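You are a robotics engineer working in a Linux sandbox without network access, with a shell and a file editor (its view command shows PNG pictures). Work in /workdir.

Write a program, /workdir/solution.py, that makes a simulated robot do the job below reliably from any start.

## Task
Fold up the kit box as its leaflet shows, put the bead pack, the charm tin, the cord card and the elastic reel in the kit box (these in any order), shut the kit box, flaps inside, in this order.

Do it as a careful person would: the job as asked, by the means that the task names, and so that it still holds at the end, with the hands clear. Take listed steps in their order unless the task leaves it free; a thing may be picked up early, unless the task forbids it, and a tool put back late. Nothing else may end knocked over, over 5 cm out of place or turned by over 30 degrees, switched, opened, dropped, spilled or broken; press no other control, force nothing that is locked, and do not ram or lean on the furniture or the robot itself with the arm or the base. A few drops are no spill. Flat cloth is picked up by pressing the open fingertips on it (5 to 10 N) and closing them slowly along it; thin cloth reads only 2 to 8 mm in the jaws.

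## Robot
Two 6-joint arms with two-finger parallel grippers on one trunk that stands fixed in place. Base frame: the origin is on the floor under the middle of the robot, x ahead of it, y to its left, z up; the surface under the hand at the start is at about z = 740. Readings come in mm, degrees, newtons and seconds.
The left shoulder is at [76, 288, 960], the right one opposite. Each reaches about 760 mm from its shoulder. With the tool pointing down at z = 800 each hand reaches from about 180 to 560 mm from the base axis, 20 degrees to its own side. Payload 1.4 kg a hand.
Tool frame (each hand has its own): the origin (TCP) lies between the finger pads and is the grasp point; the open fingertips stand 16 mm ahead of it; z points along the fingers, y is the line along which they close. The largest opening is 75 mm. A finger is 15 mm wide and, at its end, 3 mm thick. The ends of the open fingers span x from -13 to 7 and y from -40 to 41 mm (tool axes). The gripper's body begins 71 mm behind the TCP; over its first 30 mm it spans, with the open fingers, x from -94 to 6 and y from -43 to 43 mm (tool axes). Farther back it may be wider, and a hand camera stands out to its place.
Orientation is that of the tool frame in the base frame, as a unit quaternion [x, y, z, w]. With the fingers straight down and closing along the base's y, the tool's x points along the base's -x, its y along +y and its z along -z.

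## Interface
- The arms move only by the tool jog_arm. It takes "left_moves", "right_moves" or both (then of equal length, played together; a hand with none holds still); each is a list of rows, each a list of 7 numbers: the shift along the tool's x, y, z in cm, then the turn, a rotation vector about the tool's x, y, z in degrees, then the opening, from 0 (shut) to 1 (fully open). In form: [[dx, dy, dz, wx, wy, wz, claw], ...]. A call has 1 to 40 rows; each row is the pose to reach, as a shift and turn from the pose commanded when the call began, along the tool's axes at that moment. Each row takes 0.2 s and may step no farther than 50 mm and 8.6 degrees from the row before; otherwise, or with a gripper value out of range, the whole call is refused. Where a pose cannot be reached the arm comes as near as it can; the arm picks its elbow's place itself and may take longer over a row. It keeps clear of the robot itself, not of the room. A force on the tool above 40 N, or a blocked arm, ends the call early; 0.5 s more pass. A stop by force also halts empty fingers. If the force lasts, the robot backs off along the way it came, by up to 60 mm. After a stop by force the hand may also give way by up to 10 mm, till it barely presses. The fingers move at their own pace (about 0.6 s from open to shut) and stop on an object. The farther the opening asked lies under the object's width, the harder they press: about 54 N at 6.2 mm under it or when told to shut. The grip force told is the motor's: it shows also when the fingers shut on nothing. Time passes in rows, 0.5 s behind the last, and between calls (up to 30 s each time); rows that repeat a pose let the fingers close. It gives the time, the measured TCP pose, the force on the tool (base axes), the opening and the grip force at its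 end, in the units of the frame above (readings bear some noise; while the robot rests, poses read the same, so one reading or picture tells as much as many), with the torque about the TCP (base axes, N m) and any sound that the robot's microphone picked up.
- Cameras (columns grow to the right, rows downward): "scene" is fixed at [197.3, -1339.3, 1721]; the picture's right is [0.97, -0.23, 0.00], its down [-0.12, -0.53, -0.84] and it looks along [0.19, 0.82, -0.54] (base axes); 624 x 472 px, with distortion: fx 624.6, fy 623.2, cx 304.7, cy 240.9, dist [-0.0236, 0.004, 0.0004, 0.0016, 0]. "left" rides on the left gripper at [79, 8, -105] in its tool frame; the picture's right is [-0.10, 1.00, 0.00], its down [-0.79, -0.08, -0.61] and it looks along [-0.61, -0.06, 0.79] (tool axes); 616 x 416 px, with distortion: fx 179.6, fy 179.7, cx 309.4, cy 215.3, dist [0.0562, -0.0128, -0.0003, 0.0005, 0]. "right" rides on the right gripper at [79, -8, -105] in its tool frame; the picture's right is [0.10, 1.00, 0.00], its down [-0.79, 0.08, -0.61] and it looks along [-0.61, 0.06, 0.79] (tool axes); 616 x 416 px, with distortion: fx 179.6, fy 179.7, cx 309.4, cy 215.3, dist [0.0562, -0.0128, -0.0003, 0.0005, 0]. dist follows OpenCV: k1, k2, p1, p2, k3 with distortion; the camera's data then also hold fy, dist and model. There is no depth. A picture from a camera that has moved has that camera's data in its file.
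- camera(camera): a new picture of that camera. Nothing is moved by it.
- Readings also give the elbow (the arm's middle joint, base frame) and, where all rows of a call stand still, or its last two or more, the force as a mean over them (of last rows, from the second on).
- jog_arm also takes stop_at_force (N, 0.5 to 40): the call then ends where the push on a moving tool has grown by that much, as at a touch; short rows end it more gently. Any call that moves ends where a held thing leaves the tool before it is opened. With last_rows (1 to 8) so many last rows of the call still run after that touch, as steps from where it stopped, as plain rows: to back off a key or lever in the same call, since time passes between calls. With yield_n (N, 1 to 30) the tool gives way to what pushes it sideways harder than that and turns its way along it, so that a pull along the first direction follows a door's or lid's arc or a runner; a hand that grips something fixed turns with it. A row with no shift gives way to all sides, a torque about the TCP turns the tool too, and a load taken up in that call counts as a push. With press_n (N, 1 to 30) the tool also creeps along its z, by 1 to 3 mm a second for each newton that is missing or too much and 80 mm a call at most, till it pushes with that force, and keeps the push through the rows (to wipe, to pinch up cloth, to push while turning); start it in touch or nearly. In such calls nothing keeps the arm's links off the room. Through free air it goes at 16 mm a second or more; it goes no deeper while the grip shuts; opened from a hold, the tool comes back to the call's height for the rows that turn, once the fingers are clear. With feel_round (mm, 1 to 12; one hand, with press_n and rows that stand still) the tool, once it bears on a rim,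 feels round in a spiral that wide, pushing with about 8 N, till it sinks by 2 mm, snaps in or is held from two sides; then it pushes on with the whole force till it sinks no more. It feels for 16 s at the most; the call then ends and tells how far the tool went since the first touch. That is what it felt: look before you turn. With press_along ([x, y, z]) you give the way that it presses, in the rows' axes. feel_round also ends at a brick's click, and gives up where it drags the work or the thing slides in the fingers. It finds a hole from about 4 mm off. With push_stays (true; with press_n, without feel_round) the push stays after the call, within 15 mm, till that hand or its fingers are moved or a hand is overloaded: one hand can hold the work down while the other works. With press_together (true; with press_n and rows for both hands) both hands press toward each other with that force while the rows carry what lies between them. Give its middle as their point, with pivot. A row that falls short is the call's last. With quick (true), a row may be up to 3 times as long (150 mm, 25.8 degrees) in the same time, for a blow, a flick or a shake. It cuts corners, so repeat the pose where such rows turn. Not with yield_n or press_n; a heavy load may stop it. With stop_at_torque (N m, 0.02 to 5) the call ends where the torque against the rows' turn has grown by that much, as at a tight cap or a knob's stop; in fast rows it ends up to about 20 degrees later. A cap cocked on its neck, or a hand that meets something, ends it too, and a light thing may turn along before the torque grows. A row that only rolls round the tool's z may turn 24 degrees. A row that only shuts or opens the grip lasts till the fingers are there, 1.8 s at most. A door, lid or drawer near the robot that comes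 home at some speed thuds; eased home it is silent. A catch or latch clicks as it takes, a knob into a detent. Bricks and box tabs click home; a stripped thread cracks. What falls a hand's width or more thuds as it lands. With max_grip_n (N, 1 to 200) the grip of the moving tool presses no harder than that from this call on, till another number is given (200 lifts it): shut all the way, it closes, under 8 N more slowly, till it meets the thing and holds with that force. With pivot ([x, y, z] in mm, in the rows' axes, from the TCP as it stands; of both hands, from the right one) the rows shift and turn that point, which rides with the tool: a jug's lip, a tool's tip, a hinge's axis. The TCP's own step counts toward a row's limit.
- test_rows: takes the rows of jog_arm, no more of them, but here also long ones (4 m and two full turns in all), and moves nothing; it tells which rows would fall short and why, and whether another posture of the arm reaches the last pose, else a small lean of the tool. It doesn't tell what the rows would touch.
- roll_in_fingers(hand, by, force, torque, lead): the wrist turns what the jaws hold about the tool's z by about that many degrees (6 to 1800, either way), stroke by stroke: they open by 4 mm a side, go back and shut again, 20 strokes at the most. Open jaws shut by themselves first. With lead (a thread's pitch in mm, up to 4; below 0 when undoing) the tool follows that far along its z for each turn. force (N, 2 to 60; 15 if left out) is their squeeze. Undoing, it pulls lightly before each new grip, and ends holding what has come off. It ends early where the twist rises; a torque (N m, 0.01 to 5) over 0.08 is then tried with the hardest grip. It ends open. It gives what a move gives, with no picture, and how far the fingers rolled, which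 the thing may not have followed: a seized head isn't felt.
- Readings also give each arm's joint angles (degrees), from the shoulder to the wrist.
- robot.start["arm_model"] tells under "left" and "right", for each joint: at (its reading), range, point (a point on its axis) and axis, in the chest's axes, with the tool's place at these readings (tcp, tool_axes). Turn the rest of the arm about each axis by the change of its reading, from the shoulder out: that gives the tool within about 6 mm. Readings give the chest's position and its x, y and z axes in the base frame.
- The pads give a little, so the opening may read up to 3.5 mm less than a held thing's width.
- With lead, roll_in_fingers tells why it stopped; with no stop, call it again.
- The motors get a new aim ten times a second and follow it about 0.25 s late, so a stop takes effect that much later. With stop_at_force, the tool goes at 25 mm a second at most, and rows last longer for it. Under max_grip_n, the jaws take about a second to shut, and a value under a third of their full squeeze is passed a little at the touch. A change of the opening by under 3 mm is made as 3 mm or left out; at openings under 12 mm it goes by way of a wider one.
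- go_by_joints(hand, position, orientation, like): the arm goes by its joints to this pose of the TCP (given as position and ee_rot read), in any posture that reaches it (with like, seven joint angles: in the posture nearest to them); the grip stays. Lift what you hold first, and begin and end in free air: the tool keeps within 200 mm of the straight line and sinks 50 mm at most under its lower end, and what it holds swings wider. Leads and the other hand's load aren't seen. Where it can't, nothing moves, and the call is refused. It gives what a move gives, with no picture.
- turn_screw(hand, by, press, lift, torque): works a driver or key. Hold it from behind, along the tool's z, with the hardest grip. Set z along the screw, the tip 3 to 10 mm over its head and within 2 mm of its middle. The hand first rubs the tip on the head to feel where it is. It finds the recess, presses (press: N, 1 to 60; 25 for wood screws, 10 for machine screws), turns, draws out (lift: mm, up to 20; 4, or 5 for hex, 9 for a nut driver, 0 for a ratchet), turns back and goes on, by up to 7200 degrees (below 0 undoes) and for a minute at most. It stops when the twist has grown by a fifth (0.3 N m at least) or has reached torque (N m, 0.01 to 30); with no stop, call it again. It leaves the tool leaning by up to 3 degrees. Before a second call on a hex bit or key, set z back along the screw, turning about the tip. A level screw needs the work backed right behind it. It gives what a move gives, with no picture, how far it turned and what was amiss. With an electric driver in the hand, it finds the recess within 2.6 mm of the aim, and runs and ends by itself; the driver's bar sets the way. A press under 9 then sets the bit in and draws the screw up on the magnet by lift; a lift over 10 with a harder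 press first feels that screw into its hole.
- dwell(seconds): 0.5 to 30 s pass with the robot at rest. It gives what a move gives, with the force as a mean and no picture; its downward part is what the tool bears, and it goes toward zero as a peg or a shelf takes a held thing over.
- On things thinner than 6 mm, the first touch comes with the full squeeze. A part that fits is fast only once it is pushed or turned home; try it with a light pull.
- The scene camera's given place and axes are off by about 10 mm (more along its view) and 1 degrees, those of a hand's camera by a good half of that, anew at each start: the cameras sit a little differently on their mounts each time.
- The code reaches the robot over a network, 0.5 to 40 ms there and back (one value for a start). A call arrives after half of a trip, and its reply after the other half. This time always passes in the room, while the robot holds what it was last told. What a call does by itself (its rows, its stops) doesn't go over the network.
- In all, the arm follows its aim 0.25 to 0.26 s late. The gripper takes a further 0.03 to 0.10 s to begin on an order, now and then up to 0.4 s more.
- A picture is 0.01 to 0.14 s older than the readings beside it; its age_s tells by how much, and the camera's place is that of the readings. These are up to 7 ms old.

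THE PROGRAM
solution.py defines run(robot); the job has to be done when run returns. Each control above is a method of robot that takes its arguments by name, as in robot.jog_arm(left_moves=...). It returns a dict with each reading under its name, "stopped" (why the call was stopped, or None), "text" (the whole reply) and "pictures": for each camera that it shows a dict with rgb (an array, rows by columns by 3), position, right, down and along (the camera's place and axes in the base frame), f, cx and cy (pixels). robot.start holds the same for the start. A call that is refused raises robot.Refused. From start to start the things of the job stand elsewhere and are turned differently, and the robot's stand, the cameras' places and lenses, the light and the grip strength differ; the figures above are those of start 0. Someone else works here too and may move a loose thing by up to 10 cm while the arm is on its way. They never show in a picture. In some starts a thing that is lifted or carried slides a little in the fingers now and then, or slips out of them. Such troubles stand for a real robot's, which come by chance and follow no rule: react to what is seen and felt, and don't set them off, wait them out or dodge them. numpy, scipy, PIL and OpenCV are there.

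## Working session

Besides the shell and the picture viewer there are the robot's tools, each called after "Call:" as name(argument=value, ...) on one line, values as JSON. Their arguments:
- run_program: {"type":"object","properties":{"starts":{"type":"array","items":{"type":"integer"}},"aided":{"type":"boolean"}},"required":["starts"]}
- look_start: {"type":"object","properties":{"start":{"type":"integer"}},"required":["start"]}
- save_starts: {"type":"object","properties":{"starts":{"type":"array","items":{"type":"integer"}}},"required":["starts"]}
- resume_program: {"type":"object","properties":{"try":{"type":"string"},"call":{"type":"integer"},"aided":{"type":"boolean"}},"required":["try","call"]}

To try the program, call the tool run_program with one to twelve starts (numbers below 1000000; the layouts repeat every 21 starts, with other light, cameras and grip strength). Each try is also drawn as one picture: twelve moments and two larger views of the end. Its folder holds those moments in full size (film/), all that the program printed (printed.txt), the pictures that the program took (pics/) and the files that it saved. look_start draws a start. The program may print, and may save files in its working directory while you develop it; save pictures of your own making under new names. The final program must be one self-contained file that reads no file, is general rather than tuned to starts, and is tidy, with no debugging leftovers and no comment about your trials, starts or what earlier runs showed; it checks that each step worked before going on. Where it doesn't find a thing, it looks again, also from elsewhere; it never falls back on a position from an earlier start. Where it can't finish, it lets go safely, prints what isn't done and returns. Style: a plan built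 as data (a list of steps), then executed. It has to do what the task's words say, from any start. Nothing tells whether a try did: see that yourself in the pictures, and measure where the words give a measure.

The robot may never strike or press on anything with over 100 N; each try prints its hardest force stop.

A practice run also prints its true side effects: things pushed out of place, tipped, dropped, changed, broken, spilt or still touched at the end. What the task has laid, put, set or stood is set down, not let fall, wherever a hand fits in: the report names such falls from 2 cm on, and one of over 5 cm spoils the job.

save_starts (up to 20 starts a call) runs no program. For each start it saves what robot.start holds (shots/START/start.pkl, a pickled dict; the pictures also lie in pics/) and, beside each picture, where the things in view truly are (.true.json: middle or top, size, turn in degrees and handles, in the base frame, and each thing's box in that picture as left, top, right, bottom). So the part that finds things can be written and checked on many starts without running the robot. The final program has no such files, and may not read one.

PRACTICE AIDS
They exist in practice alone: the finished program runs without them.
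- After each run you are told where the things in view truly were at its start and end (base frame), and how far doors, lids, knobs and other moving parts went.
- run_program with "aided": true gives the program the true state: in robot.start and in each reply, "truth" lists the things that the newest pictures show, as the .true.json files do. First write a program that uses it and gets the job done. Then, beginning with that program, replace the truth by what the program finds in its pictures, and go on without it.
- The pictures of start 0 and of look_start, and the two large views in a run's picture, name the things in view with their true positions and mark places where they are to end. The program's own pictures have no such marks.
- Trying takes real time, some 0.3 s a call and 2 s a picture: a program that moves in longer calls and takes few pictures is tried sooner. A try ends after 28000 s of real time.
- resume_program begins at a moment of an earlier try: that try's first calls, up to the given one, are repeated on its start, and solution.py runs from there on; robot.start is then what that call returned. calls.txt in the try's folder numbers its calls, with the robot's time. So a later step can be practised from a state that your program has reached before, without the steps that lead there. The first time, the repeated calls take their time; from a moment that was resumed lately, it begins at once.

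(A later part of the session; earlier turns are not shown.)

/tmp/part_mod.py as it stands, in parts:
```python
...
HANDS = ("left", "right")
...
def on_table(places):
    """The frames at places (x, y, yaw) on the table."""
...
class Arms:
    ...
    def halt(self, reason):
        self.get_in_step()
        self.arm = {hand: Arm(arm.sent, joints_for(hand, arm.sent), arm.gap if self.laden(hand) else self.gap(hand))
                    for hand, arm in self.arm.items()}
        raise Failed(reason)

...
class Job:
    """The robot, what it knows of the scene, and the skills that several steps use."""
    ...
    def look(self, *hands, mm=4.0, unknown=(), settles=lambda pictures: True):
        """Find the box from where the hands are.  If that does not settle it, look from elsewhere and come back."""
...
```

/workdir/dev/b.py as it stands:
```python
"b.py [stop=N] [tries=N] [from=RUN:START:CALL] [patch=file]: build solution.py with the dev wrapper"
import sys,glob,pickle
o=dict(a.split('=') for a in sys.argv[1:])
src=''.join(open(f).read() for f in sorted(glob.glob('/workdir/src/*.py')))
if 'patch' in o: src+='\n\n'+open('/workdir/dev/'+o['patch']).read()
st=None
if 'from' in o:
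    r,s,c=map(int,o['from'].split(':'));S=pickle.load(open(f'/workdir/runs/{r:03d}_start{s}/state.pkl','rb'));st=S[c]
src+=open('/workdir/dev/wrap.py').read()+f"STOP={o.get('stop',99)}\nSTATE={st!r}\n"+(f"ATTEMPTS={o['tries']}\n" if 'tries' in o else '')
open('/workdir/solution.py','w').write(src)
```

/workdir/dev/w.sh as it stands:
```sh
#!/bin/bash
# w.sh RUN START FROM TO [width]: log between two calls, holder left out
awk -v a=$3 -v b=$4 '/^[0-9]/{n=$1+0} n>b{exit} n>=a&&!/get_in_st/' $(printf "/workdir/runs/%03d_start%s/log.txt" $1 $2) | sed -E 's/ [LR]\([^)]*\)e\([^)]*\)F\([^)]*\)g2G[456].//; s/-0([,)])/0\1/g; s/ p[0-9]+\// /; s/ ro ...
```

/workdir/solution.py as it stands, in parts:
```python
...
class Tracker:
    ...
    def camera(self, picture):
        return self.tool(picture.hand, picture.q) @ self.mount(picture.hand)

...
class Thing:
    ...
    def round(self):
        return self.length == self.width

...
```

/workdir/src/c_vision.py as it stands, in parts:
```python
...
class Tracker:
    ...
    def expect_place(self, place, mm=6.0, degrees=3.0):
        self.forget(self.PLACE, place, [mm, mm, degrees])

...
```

View /workdir/v/a.png

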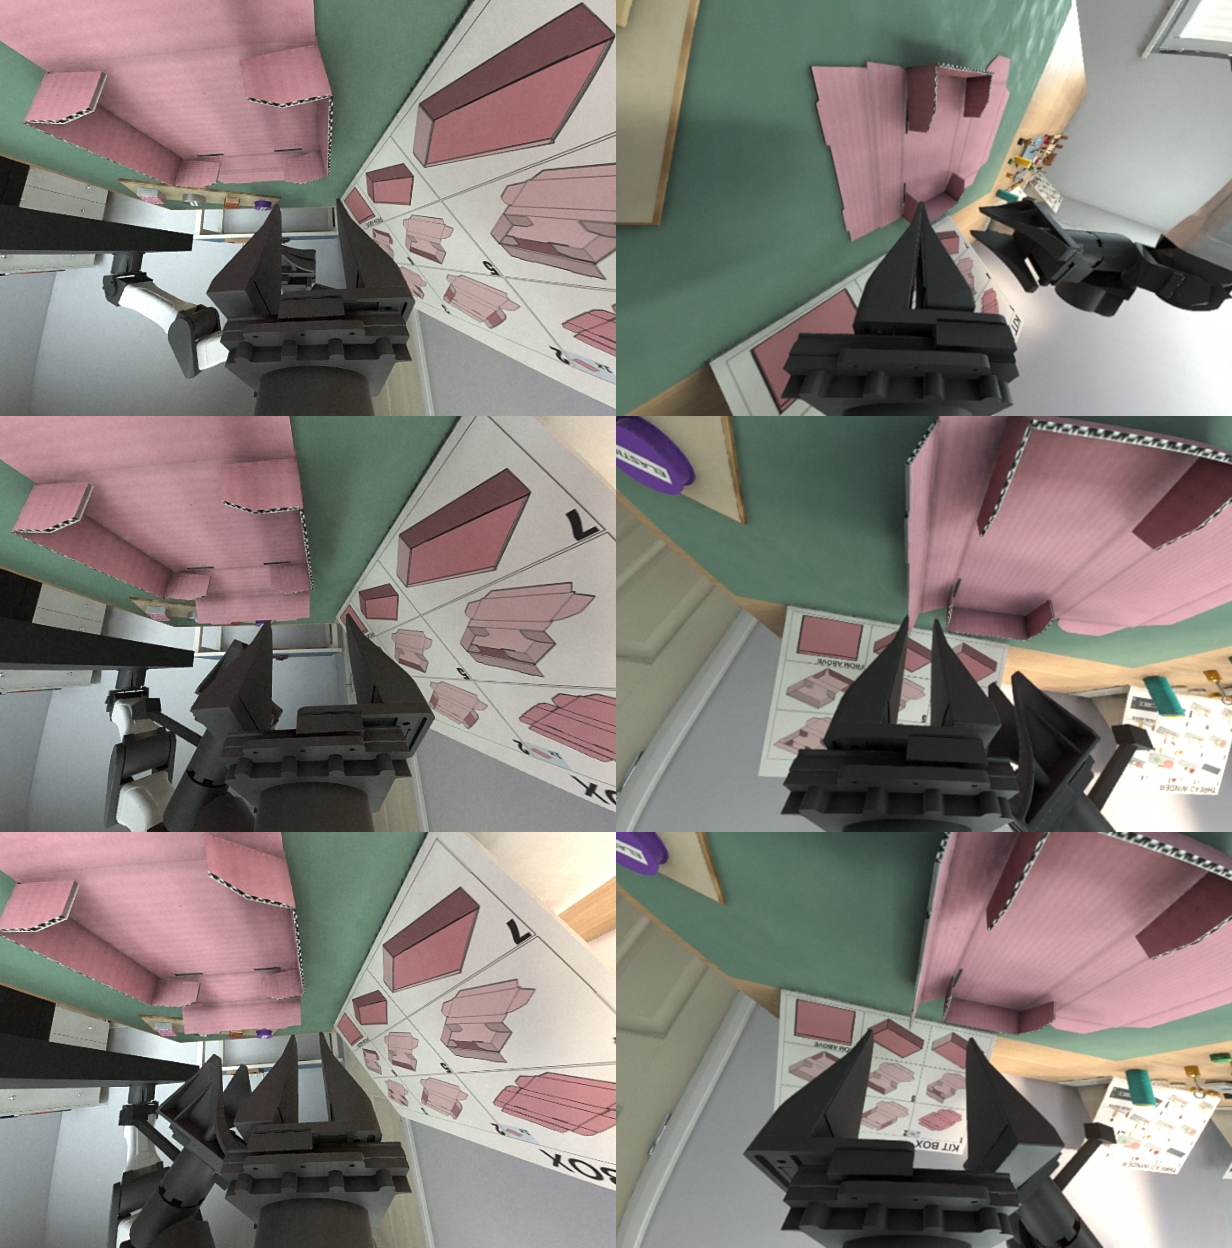

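Call:
run_program(starts=[335], aided=true)

```text
start 335: the program ran to its end; ended at 484 s after 284 calls; force stops 0; side effects: none; picture: runs/099_start335/film.png
truly, at the start (base frame, mm): kit box middle [394.0, 210.0, 741.0], turned 39.0 degrees; bead pack middle [288.0, -69.0, 754.0], turned -114.0 degrees; kit box inside top [393.0, 212.0, 743.0], turned 39.0 degrees; charm tin middle [352.0, -98.0, 754.0], turned -114.0 degrees; cord card middle [421.0, -129.0, 754.0], turned -114.0 degrees; elastic reel middle [489.0, -160.0, 754.0], turned -114.0 degrees; beige goods board middle [389.0, -114.0, 743.0], turned -114.0 degrees; kit box left front ear middle [357.0, 68.0, 741.0], turned to -0.0 degrees (shut 90.0, open 0.0); kit box left back ear middle [249.0, 203.0, 741.0], turned to 0.0 degrees (shut 90.0, open 0.0); kit box left side middle [302.0, 136.0, 741.0], turned to 0.0 degrees (shut 90.0, open 0.0); kit box back wall middle [340.0, 277.0, 741.0], turned to -0.0 degrees (shut 90.0, open 0.0); kit box left lid wing middle [204.0, 275.0, 741.0], turned to 0.0 degrees (shut 90.0, open 0.0); kit box lid middle [290.0, 340.0, 741.0], turned to -0.0 degrees (shut 90.0, open 0.0); kit box front wall middle [448.0, 144.0, 741.0], turned to -0.0 degrees (shut 90.0, open 0.0); kit box inner wall middle [479.0, 105.0, 741.0], turned to -0.0 degrees (shut 90.0, open 0.0); kit box wall top middle [463.0, 124.0, 741.0], turned to -0.0 degrees (shut 90.0, open 0.0)
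truly, at the end (base frame, mm): kit box middle [485.0, 170.0, 742.0], turned 9.0 degrees; bead pack middle [288.0, -69.0, 754.0], turned -114.0 degrees; kit box inside top [485.0, 172.0, 743.0], turned 9.0 degrees; charm tin middle [352.0, -98.0, 754.0], turned -114.0 degrees; cord card middle [421.0, -129.0, 754.0], turned -114.0 degrees; elastic reel middle [489.0, -160.0, 754.0], turned -114.0 degrees; kit box wall top middle [494.0, 110.0, 785.0], turned to 79.6 degrees (shut 90.0, open 0.0); kit box inner wall middle [494.0, 113.0, 765.0], turned to 99.3 degrees (shut 90.0, open 0.0); kit box front wall middle [495.0, 106.0, 763.0], turned to 89.4 degrees (shut 90.0, open 0.0); kit box right side middle [581.0, 185.0, 763.0], turned to 89.3 degrees (shut 90.0, open 0.0); kit box right back ear middle [547.0, 242.0, 763.0], turned to 87.5 degrees (shut 90.0, open 0.0); kit box left front ear middle [425.0, 99.0, 764.0], turned to 89.5 degrees (shut 90.0, open 0.0); kit box left side middle [389.0, 155.0, 763.0], turned to 88.6 degrees (shut 90.0, open 0.0); kit box back wall middle [472.0, 255.0, 742.0], turned to -0.0 degrees (shut 90.0, open 0.0); kit box left back ear middle [404.0, 220.0, 763.0], turned to 87.2 degrees (shut 90.0, open 0.0); kit box right lid wing middle [566.0, 354.0, 742.0], turned to 0.4 degrees (shut 90.0, open 0.0)
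truly, parts that move: kit box left front ear turns from 90 (shut) to 0 (open) degrees: -0 at the start, -8.9 to 164.8 on the way, 89.5 at the end; kit box left back ear turns from 90 (shut) to 0 (open) degrees: 0 at the start, -8.8 to 169.6 on the way, 87.2 at the end; kit box left side turns from 90 (shut) to 0 (open) degrees: 0 at the start, 0 to 138.6 on the way, 88.6 at the end; kit box back wall turns from 90 (shut) to 0 (open) degrees: -0 at the start, -0.4 to 1.4 on the way, -0 at the end; kit box left lid wing turns from 90 (shut) to 0 (open) degrees: 0 at the start, 0 to 0.2 on the way, 0.2 at the end; kit box lid turns from 90 (shut) to 0 (open) degrees: -0 at the start, -0 to 0.6 on the way, 0.6 at the end; kit box front wall turns from 90 (shut) to 0 (open) degrees: -0 at the start, -0 to 91.1 on the way, 89.4 at the end; kit box inner wall turns from 90 (shut) to 0 (open) degrees: -0 at the start, -0 to 110.7 on the way, 99.3 at the end
```

```bash
cd /workdir && grep -n "^==\|team@\|scanned\|slide" runs/099_start335/log.txt | cut -c1-170 | tail -32; bash dev/w.sh 99 335 228 290 170
```

```text
37:   scanned LS=27(29)
49:   scanned LS=39(40)
63:   scanned LS=84(82)
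64:== 1 fold up the right side @66 96s real 146s
65:   slide 376,206,39 -> 376,206,-44 of 361,236,-126 [('left', 90, 10, -15)]
76:   slide 372,208,-44 -> 357,268,-119 of 357,268,-119 [('left', 270, 10, 10)]
87:   team@86 [('l', ['right side', 0, 7, -1])] margin 9
102:   scanned RS=12(18)
114:   scanned RS=24(29)
126:   scanned RS=45(38)
140:   scanned RS=84(84)
141:== 2 fold in the left back ear @139 225s real 359s
142:   team@139 [('l', ['left', 50, 18]), ('r', [[35, 0], 40, 32, 10, -1])] margin 10
158:   scanned LS=74(73) lbe=88(88)
159:== 3 fold in the left front ear @156 248s real 395s
160:   slide 349,268,-117 -> 394,253,-49 of 394,253,-49 [('left', 270, 10, 10)]
171:   team@166 [('l', ['left', 40, 10]), ('r', [[35, 0], 0, 32, 32, -1])] margin 7
185:   scanned LS=74(76) lfe=88(86)
186:== 4 fold in the right back ear @181 300s real 472s
187:   slide 391,256,-49 -> 346,196,-72 of 346,196,-72 [('left', 270, 10, 10)]
198:   team@191 [('r', ['right', 25, 18]), ('l', [[-35, 0], 180, 32, 10, 1])] margin 10
213:   scanned RS=74(76) rbe=88(88)
214:== 5 fold in the right front ear @207 345s real 528s
215:   slide 342,195,-75 -> 342,195,-67 of 342,195,-67 [('left', 270, 10, 10)]
226:   team@217 [('r', ['right', 40, 10]), ('l', [[-35, 0], 140, 32, 10, 1])] margin 10
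240:   scanned RS=74(77) rfe=88(86)
241:== 6 raise and lock the front wall @232 391s real 584s
242:   slide 339,195,-67 -> 474,165,8 of 474,165,8 [('left', 270, -15, -15)]
252:   team@241 [('r', [-1, -15, 38]), ('l', ['right', 90, 15, 42])] margin 7
294:   scanned lbe=88(87) rbe=82(88)
295:== 7 fold up the flap @284 483s real 748s
296:== end @284 483s real 748s {'lfe': 89.5, 'lbe': 87.2, 'LS': 88.6, 'bw': -0.0, 'lw': 0.2, 'lid': 0.6, 'fw': 89.4, 'iw': 99.3, 'wt': 79.6, 'RS': 89.3, 'rbe': 87.5, 'rfe
228 p1839 L(-37,-2,2)e(-2,-2,0)F(0,0,-10) R(95,-19,24)e(1,6,-3)g6G1 RS=83 rfe=166
229 p1840 L(-37,-1,2)e(-2,-1,0)F(0,0,-10) R(65,-63,24)e(1,-1,-3)g12 RS=77 rfe=87
230 review/rise L(-35,-2,105)e(2,-1,0) R(65,-63,104)e(0,-1,0)g12
   look@232 ok n2 fit121,136 place(339,195,-67) off(-2,0,0;0.8)
   scanned RS=74(77) rfe=88(86)
== 6 raise and lock the front wall @232 391s real 584s
   slide 339,195,-67 -> 474,165,8 of 474,165,8 [('left', 270, -15, -15)]
233 approach/travel L(-97,-14,104)e(0,1,-1)g48 R(460,-187,198)e(0,0,0)g12
   look@234 ok n1 fit121,136 place(338,195,-67) off(1,1,0;0.3)
235 carry/pinch L(-101,-14,16)e(-2,1,-3)g48
236 pinch/grip L(-97,-16,15)e(0,-1,-4)g2G59 LS=90 rbe=88
237 make_read/carry L(71,18,19)e(1,0,-2)g2G59 box(77,112,2;75;t1)
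238 make_read/carry L(-94,-17,19)e(2,-2,0)g2G59 box(-2,1,2;-0;t1)
239 make_read/carry L(-94,-17,19)e(2,-2,0)g24 LS=83
240 make_read/rise L(-94,-15,101)e(0,2,-3)g24
   look@241 ok n1 fit132,146 place(475,166,8) off(-3,1,0;-0.2)
   team@241 [('r', [-1, -15, 38]), ('l', ['right', 90, 15, 42])] margin 7
242 approach/rise L(-97,-15,103)e(0,1,-2)g24
243 approach/travel L(96,15,106)e(0,0,1)g48 R(-14,-138,105)e(3,-2,1)
   look@245 ok n2 fit96,113 place(476,169,8) off(-1,-3,0;-0.4)
246 pinch L(104,15,20)e(2,0,1)g48
247 pinch/grip L(98,14,17)e(2,-1,-2)g2G59 RS=90
248 get_under L(92,20,34)e(-4,2,-8)g2G59 R(-18,-175,45)e(-1,-2,-3) RS=87 box(-5,3,15;0;t5)
249 get_under R(-17,-170,6)e(1,-2,-2) box(-5,3,15;0;t5)
250 get_under R(-14,-141,5)e(3,-1,-3) box(-5,3,15;0;t5)
251 get_under R(-13,-136,17)e(4,5,9)F(0,2,2) fw=13 iw=6 wt=7 RS=92 box(-4,2,4;0;t2)
252 p1977 R(-13,-135,16)e(4,5,8)F(0,2,2) box(-4,2,4;0;t2)
253 f R(-13,-137,24)e(4,1,2)F(0,1,2) fw=16 box(-2,1,3;-1;t2)
254 f R(-13,-130,41)e(4,-1,-3)F(0,1,2) fw=27 box(-2,2,3;-1;t2)
255 f R(-12,-116,61)e(5,1,2)F(0,2,2) fw=41 rfe=88 box(-2,2,4;-1;t3)
256 f R(-11,-108,66)e(5,2,3)F(0,2,2)g24 fw=58 box(-1,2,4;-1;t3)
257 f R(-14,-95,65)e(0,2,-2)F(0,2,1)g39 fw=73 RS=90 box(-2,2,0;-1;t0)
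258 f R(-12,-82,70)e(0,2,-1)F(0,2,0)g45 lfe=89 fw=85 box(-3,2,-1;-1;t0)
259 f R(-10,-73,72)e(0,2,1)F(0,4,-1)g45 lfe=91 fw=91 rfe=90 box(-2,2,-1;-1;t0)
260 f R(-9,-65,71)e(0,1,3)F(0,4,-2)g48 lfe=92 iw=12 wt=16 rfe=94 box(-2,2,-1;-1;t0)
261 f R(-10,-58,67)e(-1,2,3)F(0,4,-3)g48 lfe=95 wt=28 rfe=100 box(-2,2,-1;-1;t0)
262 f R(-11,-52,59)e(-1,4,0)F(0,3,-5)g51 wt=46 box(-2,2,-1;-1;t0)
263 f R(-12,-47,53)e(0,3,1)F(0,2,-5)g47 lfe=99 wt=60 box(-2,2,-1;-1;t0)
264 f R(-14,-45,46)e(-1,2,0)F(0,0,-6)g44 LS=86 wt=75 rfe=98 box(-2,2,-1;-1;t0)
265 f R(-15,-47,34)e(-1,-2,-4)F(0,-1,-6)g41 lfe=94 LS=90 wt=96 rfe=90 box(-2,1,-1;-1;t0)
266 f R(-17,-55,25)e(-1,-7,-3)F(0,-3,-7)g41G2 iw=35 wt=98
267 f R(-19,-60,18)e(-2,-9,0)F(0,-5,-4)g28G2 lfe=92 iw=58 box(-2,-3,-1;0;t0)
268 draw_in/squeeze R(-18,-51,4)e(-3,2,-1)F(0,0,-4)g32G2 lfe=90 iw=51 wt=96 box(-2,-2,-1;-0;t0)
269 draw_in/squeeze R(-16,-61,5)e(-1,0,-1)g8G59 LS=88 iw=111 wt=69
270 draw_in R(-16,-58,5)e(-1,3,-1)g17 fw=89 iw=96 wt=73
271 draw_in/grip_ligh R(-16,-58,12)e(-1,3,-7)g17G2 RS=92 box(0,1,4;-0;t3)
272 draw_in/grip_ligh R(-16,-61,12)e(-1,0,-7)g9G34 iw=109 wt=71 box(-1,1,4;-0;t3)
273 draw_in/grip_ligh R(-16,-59,18)e(-1,2,-1)g16 box(-1,1,2;-0;t2)
274 draw_in/grip_ligh R(-16,-61,18)e(-1,0,-1)g9G13 box(-1,1,2;1;t2)
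275 draw_in R(-17,-57,14)e(-2,4,10)F(0,0,-10)g9G13 iw=100 wt=80 RS=89 !! heard: click, click
276 draw_in R(-17,-57,14)e(-2,4,10)F(0,0,-10)g9G59
277 draw_in R(-17,-62,13)e(1,-4,0)g9G60
278 draw_in R(-12,-57,19)e(5,0,6)g30
279 draw_in R(-13,-63,82)e(2,-2,-3)g30
280 ease L(96,18,18)e(-1,-1,1)g2G60 R(-11,-62,85)e(2,1,3)g30
281 p1987 L(97,18,18)e(0,-1,1)g24
282 review/rise L(95,17,100)e(-1,-1,-2)g24 R(-11,-63,101)e(0,-1,-1)g30
   look@284 ok n2 fit94,104 place(471,171,8) off(1,1,0;0.8)
   scanned lbe=88(87) rbe=82(88)
== 7 fold up the flap @284 483s real 748s
== end @284 483s real 748s {'lfe': 89.5, 'lbe': 87.2, 'LS': 88.6, 'bw': -0.0, 'lw': 0.2, 'lid': 0.6, 'fw': 89.4, 'iw': 99.3, 'wt': 79.6, 'RS': 89.3, 'rbe': 87.5, 'rfe': 8
```

```bash
cd /workdir && python3 - <<'E'
import cv2
a=[cv2.imread(f'runs/098_start335/film/{n}') for n in ('08_478s.png','09_591s.png')]
print(a[0].shape)
b=[cv2.resize(x[60:330,120:420],None,fx=2.4,fy=2.4,interpolation=cv2.INTER_CUBIC) for x in a]
cv2.imwrite('v/a.png',cv2.hconcat(b))
E
cat > dev/probe.py <<'E'
def run(robot):
    r = robot.start
    for c in ("right", "left", "scene"):
        r = robot.camera(camera=c)
        for t in r.get("truth", []):
            if c == "scene" or True:
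                if t["name"].startswith("kit box") and ("now" in t and abs(t["now"]) > 3 or t["name"] == "kit box"):
                    print(c[0], t["name"][8:], [round(x) for x in t["centre"]], t.get("now", t.get("yaw")), t.get("tilt", ""))
    r = robot.start
    for h in ("left", "right"):
        print(h, r[h + "_position"], r[h + "_finger_gap"], r[h + "_joint angles"], r[h + "_wrist_force"])
E
cp dev/probe.py solution.py; awk 'NR>=224 && NR<=236' runs/098_start335/calls.txt
```

```text
(400, 640, 3)
224 400.7 s jog_arm
225 406.3 s jog_arm
226 406.3 s camera
227 406.4 s camera
228 408.2 s jog_arm
229 409.8 s jog_arm
230 411.0 s jog_arm
231 411.9 s jog_arm
232 413.4 s jog_arm
233 415.3 s jog_arm
234 416.5 s jog_arm
235 417.6 s jog_arm
236 419.0 s jog_arm
```

View /workdir/v/a.png

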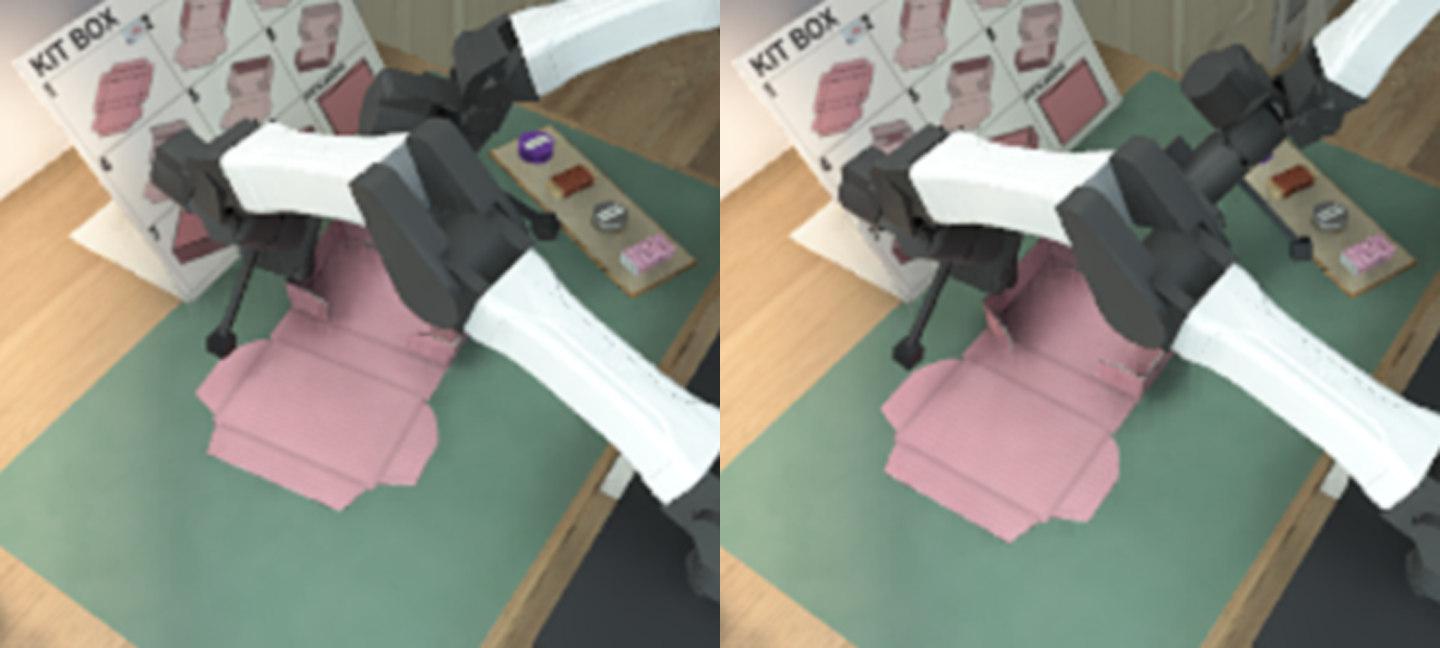

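Call:
resume_program(try="098_start335", call=247, aided=true)

```text
start 335: the program ran to its end; ended at 432 s after 3 calls; force stops 1, the hardest at 40 N; side effects: kit box inner is still touched; kit box right side is still touched; picture: runs/100_start335/film.png
truly, at the start (base frame, mm): kit box middle [394.0, 210.0, 741.0], turned 39.0 degrees; bead pack middle [288.0, -69.0, 754.0], turned -114.0 degrees; kit box inside top [393.0, 212.0, 743.0], turned 39.0 degrees; charm tin middle [352.0, -98.0, 754.0], turned -114.0 degrees; cord card middle [421.0, -129.0, 754.0], turned -114.0 degrees; elastic reel middle [489.0, -160.0, 754.0], turned -114.0 degrees; beige goods board middle [389.0, -114.0, 743.0], turned -114.0 degrees; kit box left front ear middle [357.0, 68.0, 741.0], turned to -0.0 degrees (shut 90.0, open 0.0); kit box left back ear middle [249.0, 203.0, 741.0], turned to 0.0 degrees (shut 90.0, open 0.0); kit box left side middle [302.0, 136.0, 741.0], turned to 0.0 degrees (shut 90.0, open 0.0); kit box back wall middle [340.0, 277.0, 741.0], turned to -0.0 degrees (shut 90.0, open 0.0); kit box left lid wing middle [204.0, 275.0, 741.0], turned to 0.0 degrees (shut 90.0, open 0.0); kit box lid middle [290.0, 340.0, 741.0], turned to -0.0 degrees (shut 90.0, open 0.0); kit box front wall middle [448.0, 144.0, 741.0], turned to -0.0 degrees (shut 90.0, open 0.0); kit box inner wall middle [479.0, 105.0, 741.0], turned to -0.0 degrees (shut 90.0, open 0.0); kit box wall top middle [463.0, 124.0, 741.0], turned to -0.0 degrees (shut 90.0, open 0.0)
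truly, at the end (base frame, mm): kit box middle [504.0, 135.0, 741.0], turned 7.0 degrees; bead pack middle [288.0, -69.0, 754.0], turned -114.0 degrees; kit box inside top [503.0, 136.0, 743.0], turned 7.0 degrees; charm tin middle [352.0, -98.0, 754.0], turned -114.0 degrees; cord card middle [421.0, -129.0, 754.0], turned -114.0 degrees; elastic reel middle [489.0, -160.0, 754.0], turned -114.0 degrees; kit box right side middle [600.0, 147.0, 763.0], turned to 88.7 degrees (shut 90.0, open 0.0); kit box front wall middle [513.0, 62.0, 761.0], turned to 64.5 degrees (shut 90.0, open 0.0); kit box wall top middle [514.0, 52.0, 784.0], turned to 10.6 degrees (shut 90.0, open 0.0); kit box inner wall middle [515.0, 48.0, 808.0], turned to 7.4 degrees (shut 90.0, open 0.0); kit box right back ear middle [568.0, 205.0, 763.0], turned to 86.5 degrees (shut 90.0, open 0.0); kit box left front ear middle [439.0, 64.0, 767.0], turned to 88.5 degrees (shut 90.0, open 0.0); kit box right front ear middle [581.0, 82.0, 764.0], turned to 87.4 degrees (shut 90.0, open 0.0); kit box left side middle [405.0, 122.0, 763.0], turned to 81.2 degrees (shut 90.0, open 0.0); kit box back wall middle [493.0, 220.0, 741.0], turned to -0.0 degrees (shut 90.0, open 0.0); kit box right lid wing middle [589.0, 316.0, 742.0], turned to 0.8 degrees (shut 90.0, open 0.0)
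truly, parts that move: kit box left front ear turns from 90 (shut) to 0 (open) degrees: -0 at the start, -3.8 to 165.6 on the way, 88.5 at the end; kit box left back ear turns from 90 (shut) to 0 (open) degrees: 0 at the start, -3.8 to 167.8 on the way, 87.2 at the end; kit box left side turns from 90 (shut) to 0 (open) degrees: 0 at the start, 0 to 136.2 on the way, 81.2 at the end; kit box back wall turns from 90 (shut) to 0 (open) degrees: -0 at the start, -0.4 to 0.9 on the way, -0 at the end; kit box left lid wing turns from 90 (shut) to 0 (open) degrees: 0 at the start, 0 to 0 on the way, 0 at the end; kit box lid turns from 90 (shut) to 0 (open) degrees: -0 at the start, -0 to 0.3 on the way, -0 at the end; kit box front wall turns from 90 (shut) to 0 (open) degrees: -0 at the start, -0 to 90.8 on the way, 64.5 at the end; kit box inner wall turns from 90 (shut) to 0 (open) degrees: -0 at the start, -0 to 13.1 on the way, 7.4 at the end
r  [504, 135, 741] 7.0 0
r right side [600, 147, 763] 88.7 
r front wall [513, 62, 761] 64.5 
r wall top [514, 52, 784] 10.6 
r inner wall [515, 48, 808] 7.4 
r right back ear [568, 205, 763] 86.5 
r left front ear [439, 64, 767] 88.5 
r right front ear [581, 82, 764] 87.4 
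r left side [405, 122, 763] 81.2 
l  [504, 135, 741] 7.0 0
l right side [600, 147, 763] 88.7 
l front wall [513, 62, 761] 64.5 
l wall top [514, 52, 784] 10.6 
l inner wall [515, 48, 808] 7.4 
l right back ear [568, 205, 763] 86.5 
l left front ear [439, 64, 767] 88.5 
l right front ear [581, 82, 764] 87.4 
l left side [405, 122, 763] 81.2 
l left back ear [421, 186, 766] 87.2 
s  [504, 135, 741] 7.0 0
s right side [600, 147, 763] 88.7 
s front wall [513, 62, 761] 64.5 
s wall top [514, 52, 784] 10.6 
s inner wall [515, 48, 808] 7.4 
s right back ear [568, 205, 763] 86.5 
s left front ear [439, 64, 767] 88.5 
s right front ear [581, 82, 764] 87.4 
s left side [405, 122, 763] 81.2 
left [596.6, 174.9, 763.7] 2.0 [5.1, 69.1, 0.0, 49.8, 48.7, 49.2, -71.6] [-1.0, -2.1, 11.1]
right [483.9, 75.9, 779.7] 30.4 [43.7, 68.5, 0.0, 44.2, 46.7, 106.2, 36.1] [-7.0, -9.4, 9.9]
```

```bash
cd /workdir && cat > dev/p9.py <<'E'
_ready = Job.make_ready
def _make_ready(job, steps):
    if not getattr(Job, "synced", 0):
        Job.synced = 1
        job.arms.reply = job.arms.robot.start
        try:
            job.arms.halt("sync")
        except Failed:
            pass
        job.arms.robot.ref = None
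        job.tracker.expect_place((490, 135, 6))
        job.arms.frame = on_table(job.tracker.place)
        job.look(*HANDS, mm=15)
        job.look(*HANDS, mm=8)
    return _ready(job, steps)
Job.make_ready = _make_ready
E
python3 dev/b.py stop=7 tries=2 from=99:335:241 patch=p9.py && grep -H "front wall" runs/0[789]*/printed.txt | cut -c1-150 | tail -20; sed -n 133,384p src/c_vision.py
```

```text
runs/072_start10/printed.txt:raise and lock the front wall: stopped in row 6 (left hand): the force on the tool passed its limit at 40 N (t
runs/073_start109/printed.txt:raise and lock the front wall: stopped in row 3 (left hand): the force on the tool passed its limit at 40 N (t
runs/073_start109/printed.txt:raise and lock the front wall: the tabs did not click
runs/073_start109/printed.txt:raise and lock the front wall: stopped in row 2 (right hand): the arm was blocked; the commanded pose is now t
runs/073_start109/printed.txt:raise and lock the front wall: stopped in row 2 (right hand): the force on the tool passed its limit at 40 N (
runs/073_start109/printed.txt:Giving up: 4 tries did not do it. Not done: raise and lock the front wall; fold up the flap; fold up the left 
runs/073_start121/printed.txt:raise and lock the front wall: the tabs did not click
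runs/079_start135/printed.txt:raise and lock the front wall: stopped in row 2 (right hand): the force on the tool passed its limit at 40 N (
runs/079_start140/printed.txt:raise and lock the front wall: stopped in row 2 (right hand): the force on the tool passed its limit at 40 N (
runs/079_start140/printed.txt:raise and lock the front wall: stopped in row 2 (right hand): the force on the tool passed its limit at 40 N (
runs/079_start140/printed.txt:raise and lock the front wall: stopped in row 2 (right hand): the force on the tool passed its limit at 40 N (
runs/098_start335/printed.txt:raise and lock the front wall: the tabs did not click
runs/098_start335/printed.txt:raise and lock the front wall: the inner wall jams on the floor
runs/098_start335/printed.txt:raise and lock the front wall: a pose was out of reach
runs/098_start335/printed.txt:raise and lock the front wall: the tabs did not click
runs/098_start335/printed.txt:raise and lock the front wall: stopped in row 2 (right hand): the arm was blocked; the commanded pose is now the measure
runs/098_start335/printed.txt:Giving up: 5 tries did not do it. Not done: raise and lock the front wall; fold up the flap; fold up the left wing; fold
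class Tracker:
    """A Kalman filter over the arms' errors, the box's place and its creases' angles.

    An arm truly stands at its readings plus fixed joint offsets plus offsets that
    drift with its posture, on a shifted shoulder; its camera sits off its mount.
    """
    OFFSET = {"left": slice(0, 6), "right": slice(21, 27)}
    DRIFT = {"left": slice(6, 12), "right": slice(27, 33)}
    BASE = {"left": slice(12, 15), "right": slice(33, 36)}
    MOUNT = {"left": slice(15, 21), "right": slice(36, 42)}
    PLACE, TILT, ANGLES = slice(42, 45), slice(45, 48), slice(48, 48 + len(CREASES))
    DRIFT_SPREAD = np.array([0.12, 0.15, 0.2, 0.3, 0.3, 0.3])

    def __init__(self, start):
        self.mounts = {h: inverse(read_tool(start, h)) @ read_camera(start["pictures"][h]) for h in HANDS}
        self.posture = {h: joints_for(h, read_tool(start, h)) for h in HANDS}
        arm = [1.5, 1.5, 2, 3, 2, 2, *self.DRIFT_SPREAD, 12, 12, 6, 7, 7, 7, 1.2, 1.2, 1.2]
        self.x = np.zeros(self.ANGLES.stop)
        self.P = np.diag(np.square(2 * arm + [300, 300, 90] + [0.05] * 3 + [0.3] * len(CREASES)))

    @property
    def place(self):
        return self.x[self.PLACE].copy()

    @property
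    def angles(self):
        return dict(zip(CREASES, self.x[self.ANGLES]))

    def forget(self, part, value, spread):
        index = np.arange(len(self.x))[part]
        self.x[index], self.P[index], self.P[:, index] = value, 0.0, 0.0
        self.P[index, index] = np.square(spread)

    def expect_place(self, place, mm=6.0, degrees=3.0):
        self.forget(self.PLACE, place, [mm, mm, degrees])

    def expect_angles(self, angles, spread=4.0):
        for name, angle in angles.items():
            self.forget(self.ANGLES.start + CREASES.index(name), angle, spread)

    def tool(self, hand, q):
        """The tool's true pose at these joint readings."""
        x = self.x
        return shift(*x[self.BASE[hand]]) @ tool_at(hand, q + x[self.OFFSET[hand]] + x[self.DRIFT[hand]])

    def joints(self, hand, T):
        """The joint readings at which the tool truly has these poses."""
        x = self.x
        return joints_for(hand, shift(*-x[self.BASE[hand]]) @ T) - x[self.OFFSET[hand]] - x[self.DRIFT[hand]]

    def mount(self, hand):
        offset, angles = np.split(self.x[self.MOUNT[hand]], 2)
        return self.mounts[hand] @ pose(turn(unit(angles), norm(angles)), offset)

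    def camera(self, picture):
        return self.tool(picture.hand, picture.q) @ self.mount(picture.hand)

    def own_gripper(self, picture):
        """The pixels that the gripper under the camera covers."""
        half = picture.gap / 2
        finger = [(x, half + y, z) for x, y, z in ((8, -2, 18), (8, 5, 18), (-8, -2, 18), (-8, 5, 18),
                                                   (8, -2, -71), (8, 26, -71), (-94, -2, -71), (-94, 26, -71))]
        mask = np.zeros(picture.mat.shape, "u1")
        for corners in (finger, np.array(finger) * (1, -1, 1), grid((-96, 12), (-46, 46), (-62, -101))):
            pixels = picture.project(self.mount(picture.hand), np.array(corners, float))
            cv2.fillConvexPoly(mask, cv2.convexHull(pixels[np.isfinite(pixels[:, 0])].astype("i4")), 1)
        return mask > 0

    def box(self):
        lift, nod, roll = self.x[self.TILT]
        return on_table(self.place) @ pose(turn(X, nod) @ turn(Y, roll), lift * Z)

    def panels(self, angles=None):
        return self.box() @ np.array(list(fold({**self.angles, **(angles or {})}).values()))

    def outline(self, picture, places, chosen):
        """The rim points of chosen panels at which the picture should show the pink ending."""
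        camera = self.camera(picture)
        eye, keep = camera[:3, 3], chosen[RIM_OWNER]
        owners, cut = RIM_OWNER[keep], RIM_CUT[keep]
        points = carried(places, owners, RIM_POINT[keep])
        outward = np.einsum("nij,nj->ni", places[owners, :3, :3], RIM_NORMAL[keep])
        facing = places[owners, :3, 2]
        facing = facing * np.sign(((eye - points) * facing).sum(1))[:, None]
        points = points + HALF_CARD * facing
        pixels, slopes = picture.slopes(camera, points)
        along = np.einsum("ni,nij->nj", np.cross(outward, facing), slopes)
        normals = unit(along[:, ::-1] * (1, -1))
        gradient = np.einsum("nij,nj->ni", slopes, normals)
        sense = np.sign((gradient * outward).sum(1))[:, None]
        normals, gradient = normals * sense, gradient * sense
        aside = 2.5 * gradient / np.square(gradient).sum(1)[:, None]
        rays = np.nan_to_num(points - eye + np.array([0 * aside, -aside, aside, 5 * outward]))
        at, inner, outer, beside = first_card(places, eye, rays.reshape(-1, 3)).reshape(4, -1)
        stripe = cut & (-2 * HALF_CARD * (gradient * facing).sum(1) > 1.3)
        slit = abs(beside - 1) < 0.03
        seen = (at > 0.985) & np.isfinite(inner) & (np.isinf(outer) | stripe) & ~slit
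        seen &= ((gradient * outward).sum(1) > 0.2) & ~picture.sample(picture.hidden, pixels, 1)
        weights = np.minimum(norm(along), 1.0)
        return [a[seen] for a in (owners, points, pixels, normals, gradient, weights)]

    def sensitivity(self, picture, points, gradient, owners=None):
        """How each measurement along a gradient changes with each state."""
        hand, x = picture.hand, self.x
        J = np.zeros((len(points), len(x)))

        def turning(centres, axes):
            return np.radians(np.cross(points, gradient) @ axes.T - gradient @ np.cross(axes, centres).T)

        camera = self.camera(picture)
        J[:, self.MOUNT[hand]] = -np.hstack([gradient @ camera[:3, :3], turning(camera[:3, 3], camera[:3, :3].T)])
        if owners is not None:
            *_, centres, axes = arm_chain(hand, picture.q + x[self.OFFSET[hand]] + x[self.DRIFT[hand]])
            J[:, self.OFFSET[hand]] = J[:, self.DRIFT[hand]] = -turning(centres + x[self.BASE[hand]], axes)
            J[:, self.BASE[hand]] = -gradient
            box, places = self.box(), self.panels()[1:]
            nod, roll, yaw = turning(box[:3, 3], box[:3, :3].T).T
            J[:, self.PLACE] = np.column_stack([gradient[:, :2], yaw])
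            J[:, self.TILT] = np.column_stack([gradient[:, 2], nod, roll])
            hinges = np.array([apply(T, PANELS[name].hinge) for name, T in zip(CREASES, places)])
            axes = np.array([T[:3, :3] @ PANELS[name].axis for name, T in zip(CREASES, places)])
            J[:, self.ANGLES] = turning(hinges, axes) * MOVED_BY[owners]
        return J

    def correct(self, prior, J, misses, weights):
        """One Gauss-Newton step from the present state; gives the covariance after it."""
        known = np.linalg.inv(self.P)
        P = np.linalg.inv(known + J.T @ (J * weights[:, None]))
        self.x = self.x + P @ (J.T @ (weights * misses) + known @ (prior - self.x))
        return P

    def use_fingertips(self, picture):
        """Correct the camera's mount by where the open fingers' points show."""
        hand = picture.hand
        local = APEX + np.outer([-1, 1], Y) * (picture.gap / 2 + 1.7)
        tool = self.tool(hand, picture.q)
        points = apply(tool, local)
        pixels, slopes = picture.slopes(self.camera(picture), points)
        found = [picture.fingertip(at, unit(tool[:3, 2] @ slope)) for at, slope in zip(pixels, slopes)]
        if any(pixel is None for pixel in found):
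            return
        J = self.sensitivity(picture, np.repeat(points, 2, 0), slopes.transpose(0, 2, 1).reshape(4, 3))
        misses = (np.array(found) - pixels).ravel()
        if misses @ np.linalg.solve(J @ self.P @ J.T + np.eye(4), misses) < 20:
            self.P = self.correct(self.x, J, misses, np.ones(4))

    def move_on(self, picture):
        """Let the drifting offsets fade with the change of posture."""
        hand = picture.hand
        keep = np.exp(-norm(picture.q - self.posture[hand]) / 60 - 0.02)
        self.posture[hand], part = picture.q, self.DRIFT[hand]
        self.x[part] *= keep
        self.P[part] *= keep
        self.P[:, part] *= keep
        self.P[part, part] += np.diag(self.DRIFT_SPREAD ** 2 * (1 - keep ** 2))

    def fit(self, picture, chosen, prior, radii):
        """Fit the chosen panels' outline; gives the covariance, and how much of the outline was met."""
        P, met, expected = self.P, 0.0, 0.0
        for radius in radii:
            owners, points, pixels, normals, gradient, weights = self.outline(picture, self.panels(), chosen)
            misses = picture.card_edges(pixels, normals, radius)
            found = np.isfinite(misses)
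            shaded = picture.sample(picture.grey, pixels - 2.5 * normals)
            shaded &= ~picture.sample(picture.pink, pixels + 2.5 * normals)
            met = weights[abs(misses) < np.maximum(1.5, 1.8 * norm(gradient))].sum()
            expected = weights[found | ~shaded].sum()
            if found.sum() < 12:
                break
            J = self.sensitivity(picture, points[found], gradient[found], owners[found])
            begin, left = self.x, misses[found]
            for scale in np.array([0.6, 0.3, 0.15]) * radius:
                scale = max(scale, 0.7)
                trust = weights[found] / (1 + (left / scale) ** 2) ** 2 / (2.0 * scale) ** 2
                self.x = begin
                P = self.correct(prior, J, misses[found], trust)
                left = misses[found] - J @ (self.x - begin)
        return P, met, expected

    def in_sight(self, picture, places, chosen):
        """The pixels that the chosen panels cover, points along their cut edges, and each one's share of an edge."""
        camera, keep = self.camera(picture), chosen[RIM_OWNER]
        eye, owners, tangents = camera[:3, 3], RIM_OWNER[keep], np.cross(RIM_NORMAL[keep], Z)
        points, ahead = (carried(places, owners, RIM_POINT[keep] + step) for step in (0, tangents))
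        pixels = picture.project(camera, points)
        shares = np.minimum(norm(picture.project(camera, ahead) - pixels), 1.0)
        shown, covered = np.isfinite(shares), np.zeros(picture.mat.shape, "u1")
        for owner in np.unique(owners[shown]):
            cv2.fillConvexPoly(covered, cv2.convexHull(pixels[shown & (owners == owner)].round().astype("i4")), 1)
        shown &= RIM_CUT[keep] & (first_card(places, eye, points - eye) > 0.96)
        return covered > 0, pixels[shown], shares[shown]

    def agreement(self, picture, creases, trials):
        """How well the picture bears out each trial of angles for some creases, as the log of a likelihood.

        What counts is pink where panels would be and sharp contrast along their edges, unless the rest explains it.
        """
        chosen, rest = hung_on(creases), self.panels()
        rest[chosen] = shift(z=-TABLE)
        covered, pixels, _ = self.in_sight(picture, rest, ~chosen)
        faces = (1.0 * picture.pink - picture.mat) * ~grown(covered, 7) / 128
        edges, scores = (0.75 * picture.contrast() - 0.45) * ~opened(picture.hidden & ~picture.glare, 15), []
        for pixel in pixels.round().astype(int).tolist():
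            cv2.circle(edges, pixel, 4, 0.0, -1)
        for trial in trials:
            covered, pixels, shares = self.in_sight(picture, self.panels(dict(zip(creases, trial))), chosen)
            scores.append(faces[covered].sum() + shares @ picture.sample(edges, pixels, order=1))
        return np.array(scores)

    def overlap(self, picture, places):
        """How well the box covers the picture's pink at each of these places."""
        panels = np.array(list(fold(self.angles).values()))
        inside = carried(panels, FACE_OWNER, FACE_POINT)[::6]
        around = carried(panels, RIM_OWNER, RIM_POINT + 10 * RIM_NORMAL)[RIM_CUT][::4]
        eye = apply(inverse(self.box()), self.camera(picture)[:3, 3])
        around = around[np.isinf(first_card(panels, eye, around - eye))]
        votes = np.where(picture.pink, 1.0, np.where(picture.hidden, 0.0, -1.0)).astype("f4")
        votes, scores = cv2.GaussianBlur(votes, (0, 0), 2), []
        points = np.vstack([inside, around])
        weights = np.r_[np.ones(len(inside)), np.full(len(around), -0.6)]
        for some in np.array_split(places, len(places) // 2000 + 1):
            frames = on_table(some)
            world = points @ frames[:, :3, :3].transpose(0, 2, 1) + frames[:, None, :3, 3]
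            scores.append(picture.sample(votes, picture.project(self.camera(picture), world)) @ weights)
        return np.concatenate(scores)

    def candidates(self, pictures, mm, degrees):
        """Places round the believed one at which the box could lie, the likeliest first."""
        def scored(centre, span, step, arc, notch):
            across = np.arange(-span, span + 1, step)
            places = centre + grid(across, across, np.arange(-arc, arc + 1, notch))
            return places[np.argsort(-sum(self.overlap(picture, places) for picture in pictures))]

        places = scored(self.place, mm, 16, degrees, 8)
        for _ in range(4):
            if len(places):
                yield scored(places[0], 16, 4, 8, 2)[0]
                places = places[(abs(wrap(places[:, 2] - places[0, 2])) > 30) | (norm(places - places[0]) > 60)]

    def update(self, picture, unknown=(), begin=None):
        """Take in a picture, leaving out what hangs on creases of unknown angle; False if it does not fit."""
        chosen, prior = ~hung_on(unknown), self.x.copy()
        if begin is not None:
            self.x[self.PLACE] = begin
        P, met, expected = self.fit(picture, chosen, prior, (20, 12, 7, 4, 3, 3))
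        if met < max(20, 0.55 * expected):
            self.x = prior
            return False
        self.P = P
        return True
```

Call:
resume_program(try="098_start335", call=227, aided=true)

```text
start 335: the program ran to its end; ended at 495 s after 69 calls; force stops 1, the hardest at 40 N; side effects: none; picture: runs/101_start335/film.png
truly, at the start (base frame, mm): kit box middle [394.0, 210.0, 741.0], turned 39.0 degrees; bead pack middle [288.0, -69.0, 754.0], turned -114.0 degrees; kit box inside top [393.0, 212.0, 743.0], turned 39.0 degrees; charm tin middle [352.0, -98.0, 754.0], turned -114.0 degrees; cord card middle [421.0, -129.0, 754.0], turned -114.0 degrees; elastic reel middle [489.0, -160.0, 754.0], turned -114.0 degrees; beige goods board middle [389.0, -114.0, 743.0], turned -114.0 degrees; kit box left front ear middle [357.0, 68.0, 741.0], turned to -0.0 degrees (shut 90.0, open 0.0); kit box left back ear middle [249.0, 203.0, 741.0], turned to 0.0 degrees (shut 90.0, open 0.0); kit box left side middle [302.0, 136.0, 741.0], turned to 0.0 degrees (shut 90.0, open 0.0); kit box back wall middle [340.0, 277.0, 741.0], turned to -0.0 degrees (shut 90.0, open 0.0); kit box left lid wing middle [204.0, 275.0, 741.0], turned to 0.0 degrees (shut 90.0, open 0.0); kit box lid middle [290.0, 340.0, 741.0], turned to -0.0 degrees (shut 90.0, open 0.0); kit box front wall middle [448.0, 144.0, 741.0], turned to -0.0 degrees (shut 90.0, open 0.0); kit box inner wall middle [479.0, 105.0, 741.0], turned to -0.0 degrees (shut 90.0, open 0.0); kit box wall top middle [463.0, 124.0, 741.0], turned to -0.0 degrees (shut 90.0, open 0.0)
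truly, at the end (base frame, mm): kit box middle [513.0, 141.0, 742.0], turned 9.0 degrees; bead pack middle [288.0, -69.0, 754.0], turned -114.0 degrees; kit box inside top [513.0, 142.0, 743.0], turned 9.0 degrees; charm tin middle [352.0, -98.0, 754.0], turned -114.0 degrees; cord card middle [421.0, -129.0, 754.0], turned -114.0 degrees; elastic reel middle [489.0, -160.0, 754.0], turned -114.0 degrees; kit box wall top middle [522.0, 80.0, 785.0], turned to 80.1 degrees (shut 90.0, open 0.0); kit box right side middle [609.0, 155.0, 763.0], turned to 88.6 degrees (shut 90.0, open 0.0); kit box left front ear middle [453.0, 70.0, 764.0], turned to 89.5 degrees (shut 90.0, open 0.0); kit box inner wall middle [522.0, 84.0, 765.0], turned to 98.8 degrees (shut 90.0, open 0.0); kit box front wall middle [523.0, 77.0, 763.0], turned to 89.4 degrees (shut 90.0, open 0.0); kit box right back ear middle [576.0, 213.0, 764.0], turned to 86.5 degrees (shut 90.0, open 0.0); kit box left side middle [417.0, 126.0, 763.0], turned to 88.6 degrees (shut 90.0, open 0.0); kit box right front ear middle [591.0, 91.0, 764.0], turned to 89.5 degrees (shut 90.0, open 0.0); kit box left back ear middle [432.0, 191.0, 764.0], turned to 87.1 degrees (shut 90.0, open 0.0); kit box back wall middle [500.0, 225.0, 742.0], turned to -0.1 degrees (shut 90.0, open 0.0)
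truly, parts that move: kit box left front ear turns from 90 (shut) to 0 (open) degrees: -0 at the start, -3.8 to 165.6 on the way, 89.5 at the end; kit box left back ear turns from 90 (shut) to 0 (open) degrees: 0 at the start, -3.8 to 167.8 on the way, 87.1 at the end; kit box left side turns from 90 (shut) to 0 (open) degrees: 0 at the start, 0 to 136.2 on the way, 88.6 at the end; kit box back wall turns from 90 (shut) to 0 (open) degrees: -0 at the start, -0.4 to 1.1 on the way, -0.1 at the end; kit box left lid wing turns from 90 (shut) to 0 (open) degrees: 0 at the start, 0 to 0 on the way, 0 at the end; kit box lid turns from 90 (shut) to 0 (open) degrees: -0 at the start, -0 to 0.3 on the way, 0.1 at the end; kit box front wall turns from 90 (shut) to 0 (open) degrees: -0 at the start, -0 to 91.1 on the way, 89.4 at the end; kit box inner wall turns from 90 (shut) to 0 (open) degrees: -0 at the start, -0 to 111.1 on the way, 98.8 at the end
```

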